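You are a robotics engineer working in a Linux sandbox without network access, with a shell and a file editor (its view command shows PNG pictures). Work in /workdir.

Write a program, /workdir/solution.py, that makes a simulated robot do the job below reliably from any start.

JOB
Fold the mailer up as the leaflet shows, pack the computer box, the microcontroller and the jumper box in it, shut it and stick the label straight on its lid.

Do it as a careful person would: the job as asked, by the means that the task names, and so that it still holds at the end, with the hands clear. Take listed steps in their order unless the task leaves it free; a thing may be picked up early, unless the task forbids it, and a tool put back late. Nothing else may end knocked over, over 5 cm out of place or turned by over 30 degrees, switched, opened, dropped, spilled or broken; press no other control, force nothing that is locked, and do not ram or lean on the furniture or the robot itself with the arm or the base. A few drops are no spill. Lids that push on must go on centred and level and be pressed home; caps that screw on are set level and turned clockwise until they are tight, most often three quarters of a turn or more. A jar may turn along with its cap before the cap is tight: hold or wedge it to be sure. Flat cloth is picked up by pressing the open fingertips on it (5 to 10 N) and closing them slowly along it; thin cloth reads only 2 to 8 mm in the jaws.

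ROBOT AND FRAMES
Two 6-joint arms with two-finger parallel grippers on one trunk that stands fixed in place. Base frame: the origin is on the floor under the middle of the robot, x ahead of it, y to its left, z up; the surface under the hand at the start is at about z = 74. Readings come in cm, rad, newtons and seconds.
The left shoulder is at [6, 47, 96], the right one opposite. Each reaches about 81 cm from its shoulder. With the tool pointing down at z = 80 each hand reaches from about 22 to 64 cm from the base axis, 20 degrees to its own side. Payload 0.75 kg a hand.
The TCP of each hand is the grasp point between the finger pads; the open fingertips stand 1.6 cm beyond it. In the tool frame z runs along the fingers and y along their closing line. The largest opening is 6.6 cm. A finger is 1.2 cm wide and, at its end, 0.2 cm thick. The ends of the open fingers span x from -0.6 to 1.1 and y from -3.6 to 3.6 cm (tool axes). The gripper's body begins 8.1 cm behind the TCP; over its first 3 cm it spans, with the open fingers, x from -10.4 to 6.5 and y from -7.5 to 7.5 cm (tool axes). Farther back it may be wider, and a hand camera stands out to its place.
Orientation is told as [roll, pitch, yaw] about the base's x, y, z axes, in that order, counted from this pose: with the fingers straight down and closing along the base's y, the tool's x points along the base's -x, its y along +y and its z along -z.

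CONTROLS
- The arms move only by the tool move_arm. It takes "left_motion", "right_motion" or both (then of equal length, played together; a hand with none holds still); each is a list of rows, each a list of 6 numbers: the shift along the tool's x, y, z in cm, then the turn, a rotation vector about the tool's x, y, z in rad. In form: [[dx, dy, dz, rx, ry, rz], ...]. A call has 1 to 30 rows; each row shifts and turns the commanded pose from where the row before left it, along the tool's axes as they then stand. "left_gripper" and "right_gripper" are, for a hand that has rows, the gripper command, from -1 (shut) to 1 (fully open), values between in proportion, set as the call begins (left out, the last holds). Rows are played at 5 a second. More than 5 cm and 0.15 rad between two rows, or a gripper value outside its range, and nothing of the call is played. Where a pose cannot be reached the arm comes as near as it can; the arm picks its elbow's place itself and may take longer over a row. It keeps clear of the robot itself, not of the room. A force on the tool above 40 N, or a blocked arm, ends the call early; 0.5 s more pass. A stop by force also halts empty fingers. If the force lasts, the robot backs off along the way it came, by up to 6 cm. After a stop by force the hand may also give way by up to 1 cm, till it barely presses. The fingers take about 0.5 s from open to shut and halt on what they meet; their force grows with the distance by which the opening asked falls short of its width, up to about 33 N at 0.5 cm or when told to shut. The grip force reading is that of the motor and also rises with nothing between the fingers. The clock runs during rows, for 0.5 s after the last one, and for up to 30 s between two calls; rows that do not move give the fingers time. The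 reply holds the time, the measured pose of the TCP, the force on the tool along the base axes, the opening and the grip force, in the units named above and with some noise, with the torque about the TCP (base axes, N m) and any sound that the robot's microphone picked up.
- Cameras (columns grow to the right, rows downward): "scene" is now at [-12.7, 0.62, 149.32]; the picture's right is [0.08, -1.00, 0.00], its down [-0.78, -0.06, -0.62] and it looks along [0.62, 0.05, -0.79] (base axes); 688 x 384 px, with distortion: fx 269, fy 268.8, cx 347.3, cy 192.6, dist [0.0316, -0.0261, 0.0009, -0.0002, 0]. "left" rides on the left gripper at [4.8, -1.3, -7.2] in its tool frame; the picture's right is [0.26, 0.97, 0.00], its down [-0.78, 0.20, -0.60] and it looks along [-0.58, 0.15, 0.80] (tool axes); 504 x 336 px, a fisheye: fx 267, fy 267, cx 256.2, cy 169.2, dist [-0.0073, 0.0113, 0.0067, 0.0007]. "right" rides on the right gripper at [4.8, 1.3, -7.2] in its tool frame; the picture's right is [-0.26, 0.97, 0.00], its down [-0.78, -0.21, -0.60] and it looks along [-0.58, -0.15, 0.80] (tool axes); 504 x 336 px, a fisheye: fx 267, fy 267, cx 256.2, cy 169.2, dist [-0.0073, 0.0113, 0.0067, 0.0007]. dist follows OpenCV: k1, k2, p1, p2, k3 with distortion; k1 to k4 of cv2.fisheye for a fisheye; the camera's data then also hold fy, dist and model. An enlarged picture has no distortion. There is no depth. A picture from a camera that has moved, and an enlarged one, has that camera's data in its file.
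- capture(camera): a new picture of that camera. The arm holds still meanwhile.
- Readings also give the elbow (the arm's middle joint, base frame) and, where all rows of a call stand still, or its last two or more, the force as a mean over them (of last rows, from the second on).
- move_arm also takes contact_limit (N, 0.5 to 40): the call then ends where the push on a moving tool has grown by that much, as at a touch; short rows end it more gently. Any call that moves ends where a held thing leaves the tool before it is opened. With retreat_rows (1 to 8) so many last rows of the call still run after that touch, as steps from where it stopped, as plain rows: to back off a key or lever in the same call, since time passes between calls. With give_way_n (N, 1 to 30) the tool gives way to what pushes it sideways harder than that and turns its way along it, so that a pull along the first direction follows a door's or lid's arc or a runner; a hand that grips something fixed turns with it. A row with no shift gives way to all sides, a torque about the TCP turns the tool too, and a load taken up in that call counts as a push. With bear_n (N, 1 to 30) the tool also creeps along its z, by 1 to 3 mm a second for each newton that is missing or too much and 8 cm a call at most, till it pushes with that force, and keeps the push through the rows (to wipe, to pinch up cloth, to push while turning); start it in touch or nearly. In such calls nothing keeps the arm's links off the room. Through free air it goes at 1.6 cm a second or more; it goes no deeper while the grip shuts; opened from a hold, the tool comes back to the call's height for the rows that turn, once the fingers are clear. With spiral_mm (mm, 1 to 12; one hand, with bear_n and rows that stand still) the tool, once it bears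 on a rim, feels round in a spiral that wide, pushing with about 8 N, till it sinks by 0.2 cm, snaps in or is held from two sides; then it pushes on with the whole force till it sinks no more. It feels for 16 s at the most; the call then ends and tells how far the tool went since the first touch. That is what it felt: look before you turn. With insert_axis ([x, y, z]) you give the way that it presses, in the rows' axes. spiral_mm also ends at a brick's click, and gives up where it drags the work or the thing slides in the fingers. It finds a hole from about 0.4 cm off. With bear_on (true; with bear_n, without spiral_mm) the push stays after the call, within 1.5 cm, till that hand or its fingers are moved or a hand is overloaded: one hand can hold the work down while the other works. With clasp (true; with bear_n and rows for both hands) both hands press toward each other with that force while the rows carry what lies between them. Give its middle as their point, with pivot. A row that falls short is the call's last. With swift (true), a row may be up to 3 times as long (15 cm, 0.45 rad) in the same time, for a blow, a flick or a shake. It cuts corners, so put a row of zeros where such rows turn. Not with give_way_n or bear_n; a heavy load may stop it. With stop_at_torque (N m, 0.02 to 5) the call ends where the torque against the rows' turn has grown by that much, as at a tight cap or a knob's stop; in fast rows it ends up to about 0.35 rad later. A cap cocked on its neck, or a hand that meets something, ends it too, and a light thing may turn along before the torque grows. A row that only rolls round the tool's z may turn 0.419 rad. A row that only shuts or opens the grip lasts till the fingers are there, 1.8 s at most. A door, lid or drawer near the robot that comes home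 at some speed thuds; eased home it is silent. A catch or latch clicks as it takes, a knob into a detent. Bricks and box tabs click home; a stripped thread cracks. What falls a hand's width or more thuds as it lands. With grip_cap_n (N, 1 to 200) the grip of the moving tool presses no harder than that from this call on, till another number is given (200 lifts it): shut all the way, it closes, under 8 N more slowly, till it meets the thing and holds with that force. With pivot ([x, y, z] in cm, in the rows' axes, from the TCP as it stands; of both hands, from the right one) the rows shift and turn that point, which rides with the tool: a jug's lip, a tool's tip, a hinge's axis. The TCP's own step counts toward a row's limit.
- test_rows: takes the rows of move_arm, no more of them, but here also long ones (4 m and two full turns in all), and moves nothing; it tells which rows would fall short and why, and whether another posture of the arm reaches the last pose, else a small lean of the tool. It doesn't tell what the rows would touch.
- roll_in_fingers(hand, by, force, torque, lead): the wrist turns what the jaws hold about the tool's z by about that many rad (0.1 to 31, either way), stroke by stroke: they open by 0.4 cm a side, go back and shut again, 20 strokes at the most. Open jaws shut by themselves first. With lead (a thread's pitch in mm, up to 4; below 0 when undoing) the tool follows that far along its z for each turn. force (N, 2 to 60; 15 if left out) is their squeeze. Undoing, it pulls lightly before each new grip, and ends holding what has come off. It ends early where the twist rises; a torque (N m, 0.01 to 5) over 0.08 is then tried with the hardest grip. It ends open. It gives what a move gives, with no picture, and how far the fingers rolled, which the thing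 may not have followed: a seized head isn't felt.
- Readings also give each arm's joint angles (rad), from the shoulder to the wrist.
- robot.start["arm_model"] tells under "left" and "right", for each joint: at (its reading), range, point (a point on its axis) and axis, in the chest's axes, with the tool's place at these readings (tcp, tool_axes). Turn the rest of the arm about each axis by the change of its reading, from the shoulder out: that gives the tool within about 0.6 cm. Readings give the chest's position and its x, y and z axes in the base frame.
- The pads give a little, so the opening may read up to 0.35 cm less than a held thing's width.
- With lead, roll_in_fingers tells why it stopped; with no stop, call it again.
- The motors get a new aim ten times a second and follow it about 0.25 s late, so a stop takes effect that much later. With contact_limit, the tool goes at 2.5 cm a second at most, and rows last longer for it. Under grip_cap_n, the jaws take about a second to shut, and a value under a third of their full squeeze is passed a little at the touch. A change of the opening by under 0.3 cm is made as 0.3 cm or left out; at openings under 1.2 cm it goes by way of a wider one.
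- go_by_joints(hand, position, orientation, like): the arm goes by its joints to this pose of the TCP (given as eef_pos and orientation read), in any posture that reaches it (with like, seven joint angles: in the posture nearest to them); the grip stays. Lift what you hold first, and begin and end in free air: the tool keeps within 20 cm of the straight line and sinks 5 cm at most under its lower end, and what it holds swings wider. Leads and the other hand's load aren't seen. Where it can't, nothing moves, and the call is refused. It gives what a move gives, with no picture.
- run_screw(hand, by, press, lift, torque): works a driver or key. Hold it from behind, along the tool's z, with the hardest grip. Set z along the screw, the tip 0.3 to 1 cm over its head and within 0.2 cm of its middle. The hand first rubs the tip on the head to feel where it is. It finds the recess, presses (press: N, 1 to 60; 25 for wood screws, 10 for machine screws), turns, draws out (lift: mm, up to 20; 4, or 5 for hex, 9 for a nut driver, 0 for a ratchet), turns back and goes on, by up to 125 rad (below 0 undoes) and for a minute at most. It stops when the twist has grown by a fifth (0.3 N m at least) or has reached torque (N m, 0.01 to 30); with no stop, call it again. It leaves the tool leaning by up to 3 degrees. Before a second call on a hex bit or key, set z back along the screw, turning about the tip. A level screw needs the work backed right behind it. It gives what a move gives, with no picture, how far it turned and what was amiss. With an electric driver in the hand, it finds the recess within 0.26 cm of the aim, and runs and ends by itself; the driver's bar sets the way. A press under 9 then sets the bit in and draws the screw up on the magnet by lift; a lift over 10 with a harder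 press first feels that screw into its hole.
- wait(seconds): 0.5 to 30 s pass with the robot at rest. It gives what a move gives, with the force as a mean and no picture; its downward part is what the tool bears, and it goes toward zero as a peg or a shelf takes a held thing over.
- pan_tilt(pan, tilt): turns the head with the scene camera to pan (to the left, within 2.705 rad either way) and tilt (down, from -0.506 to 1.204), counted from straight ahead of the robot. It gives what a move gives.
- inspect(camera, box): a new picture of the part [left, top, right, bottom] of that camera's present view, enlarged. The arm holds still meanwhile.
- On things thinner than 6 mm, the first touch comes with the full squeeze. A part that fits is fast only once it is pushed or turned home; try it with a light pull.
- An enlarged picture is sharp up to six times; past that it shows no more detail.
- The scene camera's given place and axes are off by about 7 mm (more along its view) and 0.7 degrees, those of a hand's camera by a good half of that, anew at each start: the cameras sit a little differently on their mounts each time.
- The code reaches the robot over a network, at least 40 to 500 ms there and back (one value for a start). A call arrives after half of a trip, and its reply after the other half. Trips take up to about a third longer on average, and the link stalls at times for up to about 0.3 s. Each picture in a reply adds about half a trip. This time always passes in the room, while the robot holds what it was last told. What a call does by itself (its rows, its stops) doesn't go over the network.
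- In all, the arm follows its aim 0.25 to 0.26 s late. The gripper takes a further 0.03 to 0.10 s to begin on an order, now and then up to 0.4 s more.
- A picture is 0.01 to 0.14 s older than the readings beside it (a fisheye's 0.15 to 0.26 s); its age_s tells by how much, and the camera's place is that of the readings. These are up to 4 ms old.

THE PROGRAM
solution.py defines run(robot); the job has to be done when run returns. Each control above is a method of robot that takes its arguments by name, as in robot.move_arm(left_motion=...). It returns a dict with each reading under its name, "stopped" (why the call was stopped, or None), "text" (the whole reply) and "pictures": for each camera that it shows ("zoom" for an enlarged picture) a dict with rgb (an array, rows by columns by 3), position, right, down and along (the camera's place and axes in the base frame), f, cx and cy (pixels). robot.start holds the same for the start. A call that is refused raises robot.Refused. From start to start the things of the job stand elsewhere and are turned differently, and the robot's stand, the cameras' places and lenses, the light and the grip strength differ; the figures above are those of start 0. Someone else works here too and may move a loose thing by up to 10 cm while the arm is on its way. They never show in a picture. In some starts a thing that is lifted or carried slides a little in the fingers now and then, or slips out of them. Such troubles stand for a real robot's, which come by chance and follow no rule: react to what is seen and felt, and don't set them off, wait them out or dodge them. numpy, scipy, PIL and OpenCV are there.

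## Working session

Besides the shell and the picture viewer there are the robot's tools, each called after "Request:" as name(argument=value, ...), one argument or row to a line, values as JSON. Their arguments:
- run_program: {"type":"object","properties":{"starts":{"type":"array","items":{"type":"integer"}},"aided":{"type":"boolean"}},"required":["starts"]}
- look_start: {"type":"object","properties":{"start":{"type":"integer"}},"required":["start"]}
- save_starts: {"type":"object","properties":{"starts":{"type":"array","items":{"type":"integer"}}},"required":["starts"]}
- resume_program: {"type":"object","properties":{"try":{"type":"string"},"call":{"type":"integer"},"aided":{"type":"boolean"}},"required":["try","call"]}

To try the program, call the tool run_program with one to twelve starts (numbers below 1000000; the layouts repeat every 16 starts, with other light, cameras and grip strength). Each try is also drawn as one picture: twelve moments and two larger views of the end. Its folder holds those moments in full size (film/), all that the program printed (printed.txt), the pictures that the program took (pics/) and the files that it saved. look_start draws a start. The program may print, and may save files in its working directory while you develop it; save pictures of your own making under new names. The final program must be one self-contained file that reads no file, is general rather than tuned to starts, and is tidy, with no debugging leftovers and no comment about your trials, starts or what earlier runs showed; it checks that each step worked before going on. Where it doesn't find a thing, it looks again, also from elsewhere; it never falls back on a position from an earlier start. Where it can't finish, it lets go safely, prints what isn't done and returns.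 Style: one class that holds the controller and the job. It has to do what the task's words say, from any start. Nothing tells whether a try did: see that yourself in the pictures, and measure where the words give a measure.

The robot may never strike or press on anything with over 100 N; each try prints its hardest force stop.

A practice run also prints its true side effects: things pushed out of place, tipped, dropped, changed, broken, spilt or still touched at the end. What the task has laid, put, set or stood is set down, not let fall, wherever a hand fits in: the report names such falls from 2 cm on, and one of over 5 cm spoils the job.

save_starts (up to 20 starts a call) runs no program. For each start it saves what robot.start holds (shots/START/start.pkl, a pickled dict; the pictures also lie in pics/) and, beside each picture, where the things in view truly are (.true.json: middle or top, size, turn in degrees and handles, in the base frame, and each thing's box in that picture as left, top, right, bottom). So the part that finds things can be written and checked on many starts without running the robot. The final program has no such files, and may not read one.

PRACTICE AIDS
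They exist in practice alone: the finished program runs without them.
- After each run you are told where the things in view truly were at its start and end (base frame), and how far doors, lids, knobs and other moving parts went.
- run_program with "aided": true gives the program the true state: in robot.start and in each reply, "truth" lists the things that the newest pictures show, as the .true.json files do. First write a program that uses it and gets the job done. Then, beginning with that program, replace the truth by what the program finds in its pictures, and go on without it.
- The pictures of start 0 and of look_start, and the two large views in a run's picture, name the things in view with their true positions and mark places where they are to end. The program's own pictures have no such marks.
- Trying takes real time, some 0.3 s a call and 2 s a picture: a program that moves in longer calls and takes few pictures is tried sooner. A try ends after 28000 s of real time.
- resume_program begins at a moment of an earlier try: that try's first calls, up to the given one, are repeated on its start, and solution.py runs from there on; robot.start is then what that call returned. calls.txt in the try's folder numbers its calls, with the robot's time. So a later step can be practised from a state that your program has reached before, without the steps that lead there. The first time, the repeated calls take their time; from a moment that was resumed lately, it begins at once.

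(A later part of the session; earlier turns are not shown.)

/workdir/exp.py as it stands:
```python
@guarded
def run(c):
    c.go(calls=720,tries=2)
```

```bash
cd /workdir; wc -l src/*.py dev.py exp.py; cat lg.sh
```

```text
   181 src/a_head.py
   229 src/b_arm.py
   141 src/b_room.py
   222 src/c_see.py
   168 src/d_survey.py
   117 src/e_place.py
   208 src/f_fold.py
    66 src/g_pack.py
    81 src/h_shut.py
    72 src/i_label.py
   166 src/j_job.py
     4 src/z_run.py
   139 dev.py
     3 exp.py
  1797 total
#!/bin/bash
# lg.sh run start [from-pattern]: compact log
f=/workdir/runs/$1_start$2/log.txt
sed -n "/${3:-mark}/,\$p" $f | sed -E 's/ cpu=[0-9]+//; s/ +/ /g; s/\[ /[/g; s/left hand out of reach, approached as far as the arm can/L OOR/; s/right hand out of reach, approached as far as the arm can/R OOR/' | cut -c1-${4:-200}
```

```bash
cd /workdir; cat src/a_head.py src/b_arm.py
```

```text
"""Fold a mailer, pack three boxes in it, shut it and label it.

Lengths are in cm, angles in degrees unless they are joint angles. The mailer's frame has its origin on the table under
the middle of the base, x toward the lid and y to the left. A hand is named by its side: +1 is left, -1 is right.
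"""
import itertools
import re

import cv2
import numpy as np
from scipy.ndimage import map_coordinates
from scipy.optimize import least_squares
from scipy.spatial.transform import Rotation

LEFT, RIGHT = 1, -1
BACK, FRONT = 1, -1
NAME = {LEFT: 'left', RIGHT: 'right'}
TABLE = 74.0
JOINTS = [0, 1, 3, 4, 5, 6]
DOWN = np.diag([-1.0, 1.0, -1.0])
TIP = np.array([0.25, 0.0, 1.6])
UP = np.array([0.0, 0.0, 1.0])
STIFFNESS = np.array([80.0, 190, 260, 130, 100, 50])
HAND_PARTS = [((-3.2, -7.6, -10), (2, 7.6, -7.7)), ((2, -2.7, -9.6), (6.4, 2.7, -7.3)),
              ((-10.4, -2.6, -14), (-4, 2.6, -10)), ((-4, -2.6, -22), (2.5, 2.6, -10))]
DECK = (-50, -60, 77.2), (17.8, 60, 83.2)
HAND_ROOM = [(-10, 12.3, 8, 17.8), (-8, 8.5, 8, 25), (-7.5, 7.5, -25.3, -8), (-9.5, 10, -17, -8)]
MAT_LOAD = [(0, 1.2), (3.5, 3.2), (10.3, 7.2)]
TINTS = {'card': ((1, 0, -1), 0.13), 'computer box': ((-1, 0, 1), 0.09), 'microcontroller': ((0.7, -1.4, 0.7), 0.09),
         'jumper box': ((-0.35, 1.35, -1), 0.135), 'mat': ((-0.7, 1.4, -0.7), 0.08)}
GRID = np.stack(np.meshgrid(np.arange(-10, 85, 0.5), np.arange(-70, 70, 0.5), indexing='ij'), -1)
SIZES = {'computer box': (8.8, 5.7, 1.7), 'jumper box': (7.6, 4.0, 1.6), 'microcontroller': (6.2, 3.0, 1.6),
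         'feeder': (12.0, 11.8, 7.5), 'label': (8.8, 4.4, 0.0)}
SLOTS = {'computer box': (0.4, 2.2, 0.3, 6), 'microcontroller': (0.4, -3.6, 0.3, -6), 'jumper box': (0.4, 1.8, 2.0, 0)}
ITEMS = list(SLOTS)
GRIP_HEIGHT = 0.6
LABEL_GRIP, LABEL_PLACE = (-1.3, -3.4, 15), (0.0, -2.05)

CARD = 0.3
RIM = 6.6
HALF_OUTLINE = [(-11.97, 1.6), (-11.97, 8.5), (-11.65, 8.5), (-11.65, 11.4), (-10.3, 13.65), (-5.85, 13.65), (-5.6, 13.7),
                (-5.6, 15.8), (-5.35, 15.8), (-5.2, 21.95), (-3.9, 21.95), (-3.9, 22.2), (-2.1, 22.2), (-2.1, 21.95),
                (2.1, 21.95), (2.1, 22.2), (3.9, 22.2), (3.9, 21.95), (5.2, 21.95), (5.35, 15.8), (5.6, 15.8), (5.6, 13.7),
                (5.85, 13.65), (10.3, 13.65), (11.65, 11.4), (11.65, 8.5), (11.97, 8.5), (12.2, 7.64), (12.8, 9.7),
                (14.6, 11.7), (17.0, 13.0), (20.2, 13.0), (22.8, 7.64), (23.0, 7.2), (27.5, 7.2), (28.6, 6.0), (28.6, 0.0)]
OUTLINE = np.array(HALF_OUTLINE + [(x, -y) for x, y in HALF_OUTLINE[::-1]])
FLUTED = {('wall', FRONT): [(-11.97, -8.3), (-11.97, 8.3)],
          **{('ear', FRONT, h): [(-11.65, 8.7 * h), (-11.65, 11.4 * h), (-10.3, 13.65 * h)] for h in NAME}}


def panel_tree():
    """For each panel of the blank: its parent, a point on its crease, the axis it folds about and its corners when flat."""
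    def span(x0, x1, y0, y1):
        return [(x0, y0), (x1, y0), (x1, y1), (x0, y1)]

    tree = {'base': (None, (0, 0), (0, 0), span(-5.67, 5.67, -8.83, 8.83))}
    for end in (BACK, FRONT):
        tree['wall', end] = 'base', (5.67 * end, 0), (0, -end), span(5.67 * end, 11.97 * end, -8.5, 8.5)
    tree['lid'] = ('wall', BACK), (11.97, 0), (0, -1), span(11.97, 23.0, -7.64, 7.64)
    tree['tuck'] = 'lid', (23.0, 0), (0, -1), [(23.0, -7.2), (27.5, -7.2), (28.6, -6.0), (28.6, 6.0), (27.5, 7.2), (23.0, 7.2)]
    for h in NAME:
        for end in (BACK, FRONT):
            ear = [(5.85, 8.5), (11.65, 8.5), (11.65, 11.4), (10.3, 13.65), (5.85, 13.65)]
            tree['ear', end, h] = ('wall', end), (0, 8.5 * h), (h, 0), [(x * end, y * h) for x, y in ear]
        tree['outer', h] = 'base', (0, 8.83 * h), (h, 0), span(-5.6, 5.6, 8.83 * h, 15.13 * h)
        tree['top', h] = ('outer', h), (0, 15.13 * h), (h, 0), span(-5.6, 5.6, 15.13 * h, 15.83 * h)
        tree['inner', h] = ('top', h), (0, 15.83 * h), (h, 0), span(-5.3, 5.3, 15.83 * h, 21.95 * h)
        wing = [(12.2, 7.64), (22.8, 7.64), (20.2, 13.0), (17.0, 13.0), (14.6, 11.7), (12.8, 9.7)]
        tree['wing', h] = 'lid', (0, 7.64 * h), (h, 0), [(x, y * h) for x, y in wing]
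    return tree


PANELS = panel_tree()


def vec(*values):
    return np.array(values, float)


def unit(v):
    return np.asarray(v, float) / np.linalg.norm(v)


def rot(v):
    return cv2.Rodrigues(np.asarray(v, float))[0]


def rotvec(R):
    return cv2.Rodrigues(np.asarray(R, float))[0].ravel() if np.trace(R) > -0.9 else Rotation.from_matrix(R).as_rotvec()


def about(axis, degrees):
    return rot(np.eye(3)['xyz'.index(axis)] * np.radians(degrees))


def sind(degrees):
    return np.sin(np.radians(degrees))


def cosd(degrees):
    return np.cos(np.radians(degrees))


def lean(azimuth, tilt, roll=0):
    """Tool axes with the fingers leaning toward an azimuth. At roll 0 they close level, the camera on the lower side."""
    return about('z', azimuth) @ about('y', -tilt) @ DOWN @ about('z', roll)


def folded(panel, points, angles):
    """Where points of a panel, given as on the flat blank with their height over it, lie when the creases have these angles."""
    points = np.array(points, float)
    while panel != 'base':
        parent, hinge, axis, _ = PANELS[panel]
        hinge = vec(*hinge, CARD / 2)
        points = (points - hinge) @ rot(vec(*axis, 0) * np.radians(angles.get(panel, 0))).T + hinge
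        panel = parent
    return points


def slabs(angles):
    """The corners of every panel, under and upper face, in the mailer's frame."""
    return [folded(panel, [(x, y, z) for x, y in PANELS[panel][3] for z in (0, CARD)], angles) for panel in PANELS]


def corners(name, pose):
    """The corners of a thing whose underside's middle lies at a pose (x, y, z, yaw), those of its underside first."""
    box = np.array([(x, y, z) for z in (0, 2) for x, y in ((1, 1), (-1, 1), (-1, -1), (1, -1))]) * SIZES[name] / 2
    return box @ about('z', pose[3]).T + pose[:3]


def project(cam, points):
    X = (np.atleast_2d(points) - cam['position']) @ cam['axes']
    if cam['fisheye']:
        r = np.hypot(X[:, 0], X[:, 1]) + 1e-9
        t = np.arctan2(r, X[:, 2])
        xy = X[:, :2] * (t * np.polyval([*cam['dist'][::-1], 1], t * t) / r)[:, None]
    else:
        k1, k2, p1, p2, k3 = cam['dist']
        x, y = (X[:, :2] / np.maximum(X[:, 2:], 1e-3)).T
        r = np.minimum(x * x + y * y, 3)
        g = 1 + r * (k1 + r * (k2 + r * k3))
        xy = np.c_[x * g + 2 * p1 * x * y + p2 * (r + 2 * x * x), y * g + p1 * (r + 2 * y * y) + 2 * p2 * x * y]
    return xy * cam['focus'] + cam['centre']


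def shifted(cam, change, pivot=None):
    """The camera, turned about a pivot (itself by default) by change[3:] and shifted by change[:3]."""
    R = rot(change[3:6])
    pivot = cam['position'] if pivot is None else pivot
    return dict(cam, position=pivot + R @ (cam['position'] - pivot) + change[:3], axes=R @ cam['axes'])


def sample(image, pixels):
    return map_coordinates(image, [pixels[..., 1], pixels[..., 0]], order=1, mode='nearest')


class Setback(Exception):
    """A step that did not work out."""


class MailerJob:
    def __init__(self, robot):
        self.robot = robot
        self.reading = dict(robot.start)
        self.chain = {h: self.read_chain(h) for h in NAME}
        self.offset = {h: np.zeros(6) for h in NAME}
        self.mount = {h: np.zeros(6) for h in NAME}
        self.scene_error = np.zeros(6)
        self.play = {h: np.zeros(6) for h in NAME}
        self.command, self.goal = {}, {}
        for h in NAME:
            self.resync(h)
        self.scene = None
        self.place, self.work_place = vec(0, 0, 0), None
        self.angles = {}
        self.things = {}
        self.table = {}
        self.strip = -99, 99, 75
        self.card_levels = None
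        self.label_grip = vec(*LABEL_GRIP)
        self.clicks = 0

    # ---- arms ----

    def call(self, control, **arguments):
        reply = getattr(self.robot, control)(**arguments)
        self.reading.update(reply)
        self.clicks += sum(line.count('click') for line in reply.get('text', '').splitlines() if line.startswith('heard'))
        return reply

    def read_chain(self, h):
        model, chest = self.reading['arm_model'][NAME[h]], vec(*self.reading['chest position'])
        u, _, w = np.linalg.svd(np.array(model['tool_axes']).T)
        return dict(at=np.array(model['at'])[JOINTS], range=np.array(model['range'])[JOINTS], tcp=model['tcp'] + chest,
                    point=np.array(model['point'])[JOINTS] + chest, axis=[unit(model['axis'][j]) for j in JOINTS], R=u @ w)

    def forward(self, h, q):
        """TCP, tool axes, joint places and joint axes at these joint angles."""
        chain, R, t, places, axes = self.chain[h], np.eye(3), np.zeros(3), np.empty((6, 3)), np.empty((6, 3))
        for j in range(6):
            places[j], axes[j] = R @ chain['point'][j] + t, R @ chain['axis'][j]
            R = R @ rot(chain['axis'][j] * (q[j] - chain['at'][j]))
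            t = places[j] - R @ chain['point'][j]
        return R @ chain['tcp'] + t, R @ chain['R'], places, axes

    def inverse(self, h, p, R, q):
        """The joint angles near q that bring the tool to a pose, or None."""
        low, high = (self.chain[h]['range'] + self.offset[h][:, None] + [0.04, -0.04]).T
        for _ in range(60):
            here, axes_here, places, axes = self.forward(h, q)
            miss = np.r_[p - here, 20 * rotvec(R @ axes_here.T)]
            if miss @ miss < 1e-4:
                break
            J = np.r_[np.cross(axes, here - places).T, 20 * axes.T]
            step = np.linalg.solve(J.T @ J + 0.3 * np.eye(6), J.T @ miss)
            q = np.clip(q + step * min(1, 0.4 / np.abs(step).max()), low, high)
        return q if miss @ miss < 0.01 else None

    def posture(self, h, p, R, bend=1):
        """Joint angles for a pose, with the wrist bent the usual way (1) or the other (-1), or None."""
        chain = self.chain[h]
        wrist = p - 20 * R[:, 2] - chain['point'][1]
        if np.linalg.norm(wrist) > 59.5:
            return None
        q = vec(np.arctan2(-h * wrist[1], wrist[0]), 0.4, 1.6, 0, 1, 0)
        for _ in range(6):
            _, _, places, axes = self.forward(h, q)
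            J = np.cross(axes[:3], places[4] - places[:3]).T
            q[:3] += np.clip(np.linalg.solve(J.T @ J + np.eye(3), J.T @ (p - 20 * R[:, 2] - places[4])), -0.5, 0.5)
        _, _, places, axes = self.forward(h, q)
        forearm = unit(places[4] - places[3])
        hinge = bend * np.cross(forearm, R[:, 2])
        q[3] = np.arctan2(np.cross(axes[4], hinge) @ axes[3], axes[4] @ hinge)
        q[4] = bend * np.arccos(np.clip(forearm @ R[:, 2], -1, 1))
        _, now, _, axes = self.forward(h, q)
        q[5] = rotvec(R @ now.T) @ axes[5]
        return self.inverse(h, p, R, q)

    def joints(self, h):
        return np.array(self.reading[NAME[h] + '_joint angles'])[JOINTS] + self.offset[h]

    def pose(self, h):
        return self.forward(h, self.joints(h))[:2]

    def force(self, h):
        return vec(*self.reading[NAME[h] + '_contact_force'])

    def width(self, h):
        return self.reading[NAME[h] + '_grip_width']

    def resync(self, h):
        """Take the measured pose as the commanded one, as the robot does after a stop."""
        turn = Rotation.from_euler('xyz', self.reading[NAME[h] + '_orientation']).as_matrix()
        self.command[h] = vec(*self.reading[NAME[h] + '_eef_pos']), turn @ DOWN
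        self.goal[h] = self.joints(h), np.zeros(3)

    def anchor(self, h):
        """With the hand at rest in free air, work back from where it is to what it has been commanded."""
        self.goal[h] = self.joints(h), np.zeros(3)
        self.command[h] = self.order(h, *self.goal[h])

    def order(self, h, q, push):
        """The pose to command so that the soft joints come to rest at q while the tool pushes with a force."""
        p, _, places, axes = self.forward(h, q)
        weight = np.zeros(6)
        for mass, middle, count in ((0.8, (places[1] + places[2]) / 2, 2), (0.85, (places[2] + places[4]) / 2, 3),
                                    (0.95, (places[4] + p) / 2, 6)):
            weight[:count] += mass * 0.0981 * (np.cross(middle - places[:count], [0, 0, -1]) * axes[:count]).sum(1)
        sag = weight * vec(0, 2.45, 2.55, 2.5, 12, 0)
        friction = vec(5.5, 0, 0, 3.3, 3, 5.5) + np.abs(weight) * vec(0, 1.68, 2.25, 0, 0, 0)
        load = np.cross(axes, p - places) @ push / 100
        return self.forward(h, q - self.offset[h] + (friction * self.play[h] - sag) / 1000 + load / STIFFNESS)[:2]

    @staticmethod
    def spot(point, R, push=(0, 0, 0), by=TIP):
        """A waypoint that brings the tool's point `by` to a point and pushes with a force."""
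        return point - R @ by, R, vec(*push), by

    def way(self, point, R, push=(0, 0, 0), by=TIP):
        """The same with point, axes and push in the mailer's frame."""
        turn = about('z', self.place[2])
        return self.spot(self.to_world(point), turn @ R, turn @ vec(*push), by)

    def goal_way(self, h, shift=0):
        """A waypoint where a hand was last sent, or beside that."""
        p, R, _, _ = self.forward(h, self.goal[h][0])
        return p + shift, R, np.zeros(3), TIP

    def to_world(self, points, place=None):
        x, y, yaw = self.place if place is None else place
        return np.asarray(points, float) @ about('z', yaw).T + (x, y, TABLE)

    def to_mailer(self, points):
        return (np.asarray(points, float) - (*self.place[:2], TABLE)) @ about('z', self.place[2])

    def tip(self, h, by=TIP):
        p, R = self.pose(h)
        return self.to_mailer(p + R @ by)

    def move(self, ways, speed=12, turn=0.6, rest=0, **options):
        """Lead the hands through their waypoints on straight lines; the hands keep step with each other."""
        ways = {h: w if isinstance(w, list) else [w] for h, w in ways.items()}
        paths = {h: [self.goal[h]] for h in ways}
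        for i in range(max(map(len, ways.values()))):
            legs = {}
            for h, w in ways.items():
                (p, R, _, _), (goal, axes, push, by) = self.forward(h, paths[h][-1][0]), w[min(i, len(w) - 1)]
                legs[h] = p + R @ by, goal + axes @ by, R, rotvec(R.T @ axes), paths[h][-1][1], push, by
            count = max(max(np.linalg.norm(b - a) / speed, np.linalg.norm(swing) / turn, np.linalg.norm(g - f) / 25)
                        for a, b, _, swing, f, g, _ in legs.values())
            count = max(1, int(np.ceil(5 * count - 0.05)))
            for h, (a, b, R, swing, f, g, by) in legs.items():
                for t in np.arange(1, count + 1) / count:
                    axes = R @ rot(swing * t)
                    q = self.inverse(h, a + (b - a) * t - axes @ by, axes, paths[h][-1][0])
                    if q is None:
                        raise Setback(f'the {NAME[h]} hand cannot reach {(a + (b - a) * t).round(1)}')
                    paths[h].append((q, f + (g - f) * t))
        return self.run_paths({h: path[1:] + path[-1:] * rest for h, path in paths.items()}, **options)

    def swing(self, targets, rest=0, **options):
        """Bring the hands through lists of joint angles in free air, every joint at an even pace."""
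        paths = {h: [self.goal[h][0]] for h in targets}
        for stage in zip(*targets.values()):
            count = 1
            for h, q in zip(targets, stage):
                poses = [self.forward(h, a) for a in np.linspace(paths[h][-1], q, 9)]
                count = max(count, np.abs(q - paths[h][-1]).max() / 0.2)
                for (p, R, _, _), (p2, R2, _, _) in zip(poses, poses[1:]):
                    count = max(count, 8 * np.linalg.norm(p2 - p) / 4.2, 8 * np.linalg.norm(rotvec(R.T @ R2)) / 0.14)
            for h, q in zip(targets, stage):
                paths[h] += list(np.linspace(paths[h][-1], q, int(np.ceil(count)) + 1)[1:])
        return self.run_paths({h: [(q, np.zeros(3)) for q in path[1:] + path[-1:] * rest] for h, path in paths.items()}, **options)

    def past_straight_wrist(self, h, ways):
        """Joint angles for waypoints that may lead close by the wrist's straight position, where its roll would whip round.

        There the wrist bends right through to the other side; the fingertip keeps to its way and the axes give a little."""
        start, plain = self.goal[h][0], [self.posture(h, p, R) for p, R, _, _ in ways]
        last = self.posture(h, *ways[-1][:2], -1)
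        if all(q is not None for q in plain):
            wrist = np.array([start] + plain)[:, 3:5]
            if last is None or wrist[:, 1].min() > 0.24 and np.abs(np.diff(wrist[:, 0])).max() < 1:
                return plain
        if last is None:
            raise Setback(f'the {NAME[h]} hand cannot reach {ways[-1][0].round(1)}')
        found = []
        for (p, R, _, by), guess in zip(ways, np.linspace(start, last, len(ways) + 1)[1:]):
            def misses(q):
                here, axes, _, _ = self.forward(h, q)
                return np.r_[here + axes @ by - p - R @ by, rotvec(R.T @ axes), 0.35 * (q[3] - guess[3])]

            found.append(least_squares(misses, guess, max_nfev=12).x)
        return found

    def glide(self, h, q, push, rows=3, rest=0, **options):
        """Go to joint angles and a push at an even pace."""
        (start, before), rows = self.goal[h], max(rows, int(np.abs(q - self.goal[h][0]).max() / 0.12) + 1)
        steps = [(start + (q - start) * t, before + (push - before) * t) for t in np.arange(1, rows + 1) / rows]
        return self.run_paths({h: steps + steps[-1:] * rest}, **options)

    def lean_on(self, pushes):
        """Let hands that touch something stay where they are and push with these forces (in the mailer's frame)."""
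        turn = about('z', self.place[2])
        return self.run_paths({h: [(self.joints(h), self.goal[h][1] * (1 - t) + t * turn @ push) for t in (0.35, 0.7, 1, 1)]
                               for h, push in pushes.items()})

    def run_paths(self, paths, grip=None, carrying=False, **options):
        """Play lists of (joint angles, push) as rows. Returns whether they ran to their end."""
        for first in range(0, len(next(iter(paths.values()))), 30):
            arguments = {NAME[h] + '_gripper': float(np.clip(width / 3.3 - 1, -1, 1)) for h, width in (grip or {}).items()}
            for h, path in paths.items():
                rows, (p, R) = [], self.command[h]
                for q, push in path[first:first + 30]:
                    self.play[h] = np.clip(self.play[h] + (q - self.goal[h][0]) / 0.002, -1, 1)
                    self.goal[h] = q, push
                    target, axes = self.order(h, q, push)
                    shift, swing = R.T @ (target - p), rotvec(R.T @ axes)
                    shift *= min(1, 4.9 / (np.linalg.norm(shift) + 1e-9))
                    swing *= min(1, 0.148 / (np.linalg.norm(swing) + 1e-9))
                    rows.append([*map(float, shift), *map(float, swing)])
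                    p, R = p + R @ shift, R @ rot(swing)
                arguments[NAME[h] + '_motion'], self.command[h] = rows, (p, R)
            reply = self.call('move_arm', **arguments, **options)
            if reply['stopped']:
                holds = {h: self.goal[h] for h in NAME if h not in paths}
                for h in NAME:
                    self.resync(h)
                if carrying or 'left the tool' not in reply['stopped']:
                    return False
                done = first + int(re.search(r'row (\d+)', reply['stopped']).group(1)) - 1
                paths = {h: path[done:] for h, path in paths.items()}
                count = len(next(iter(paths.values())))
                return self.run_paths({**paths, **{h: [goal] * count for h, goal in holds.items()}}, grip, **options)
            if 'out of reach' in reply['text']:
                for h in paths:
                    self.anchor(h)
                return False
        return True

    def jump(self, h, p, R, bend=1):
        """Go by the robot's own joint motion, which can flip the wrist and makes the commanded pose exactly known."""
        q = self.posture(h, p, R, bend)
        if q is None:
            raise Setback(f'the {NAME[h]} hand cannot reach {p.round(1)}')
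        p, R = self.forward(h, q - self.offset[h])[:2]
        self.call('go_by_joints', hand=NAME[h], position=p.tolist(), like=np.insert(q - self.offset[h], 2, 0).tolist(),
                  orientation=Rotation.from_matrix(R @ DOWN).as_euler('xyz').tolist())
        self.resync(h)
        self.command[h] = p, R
```

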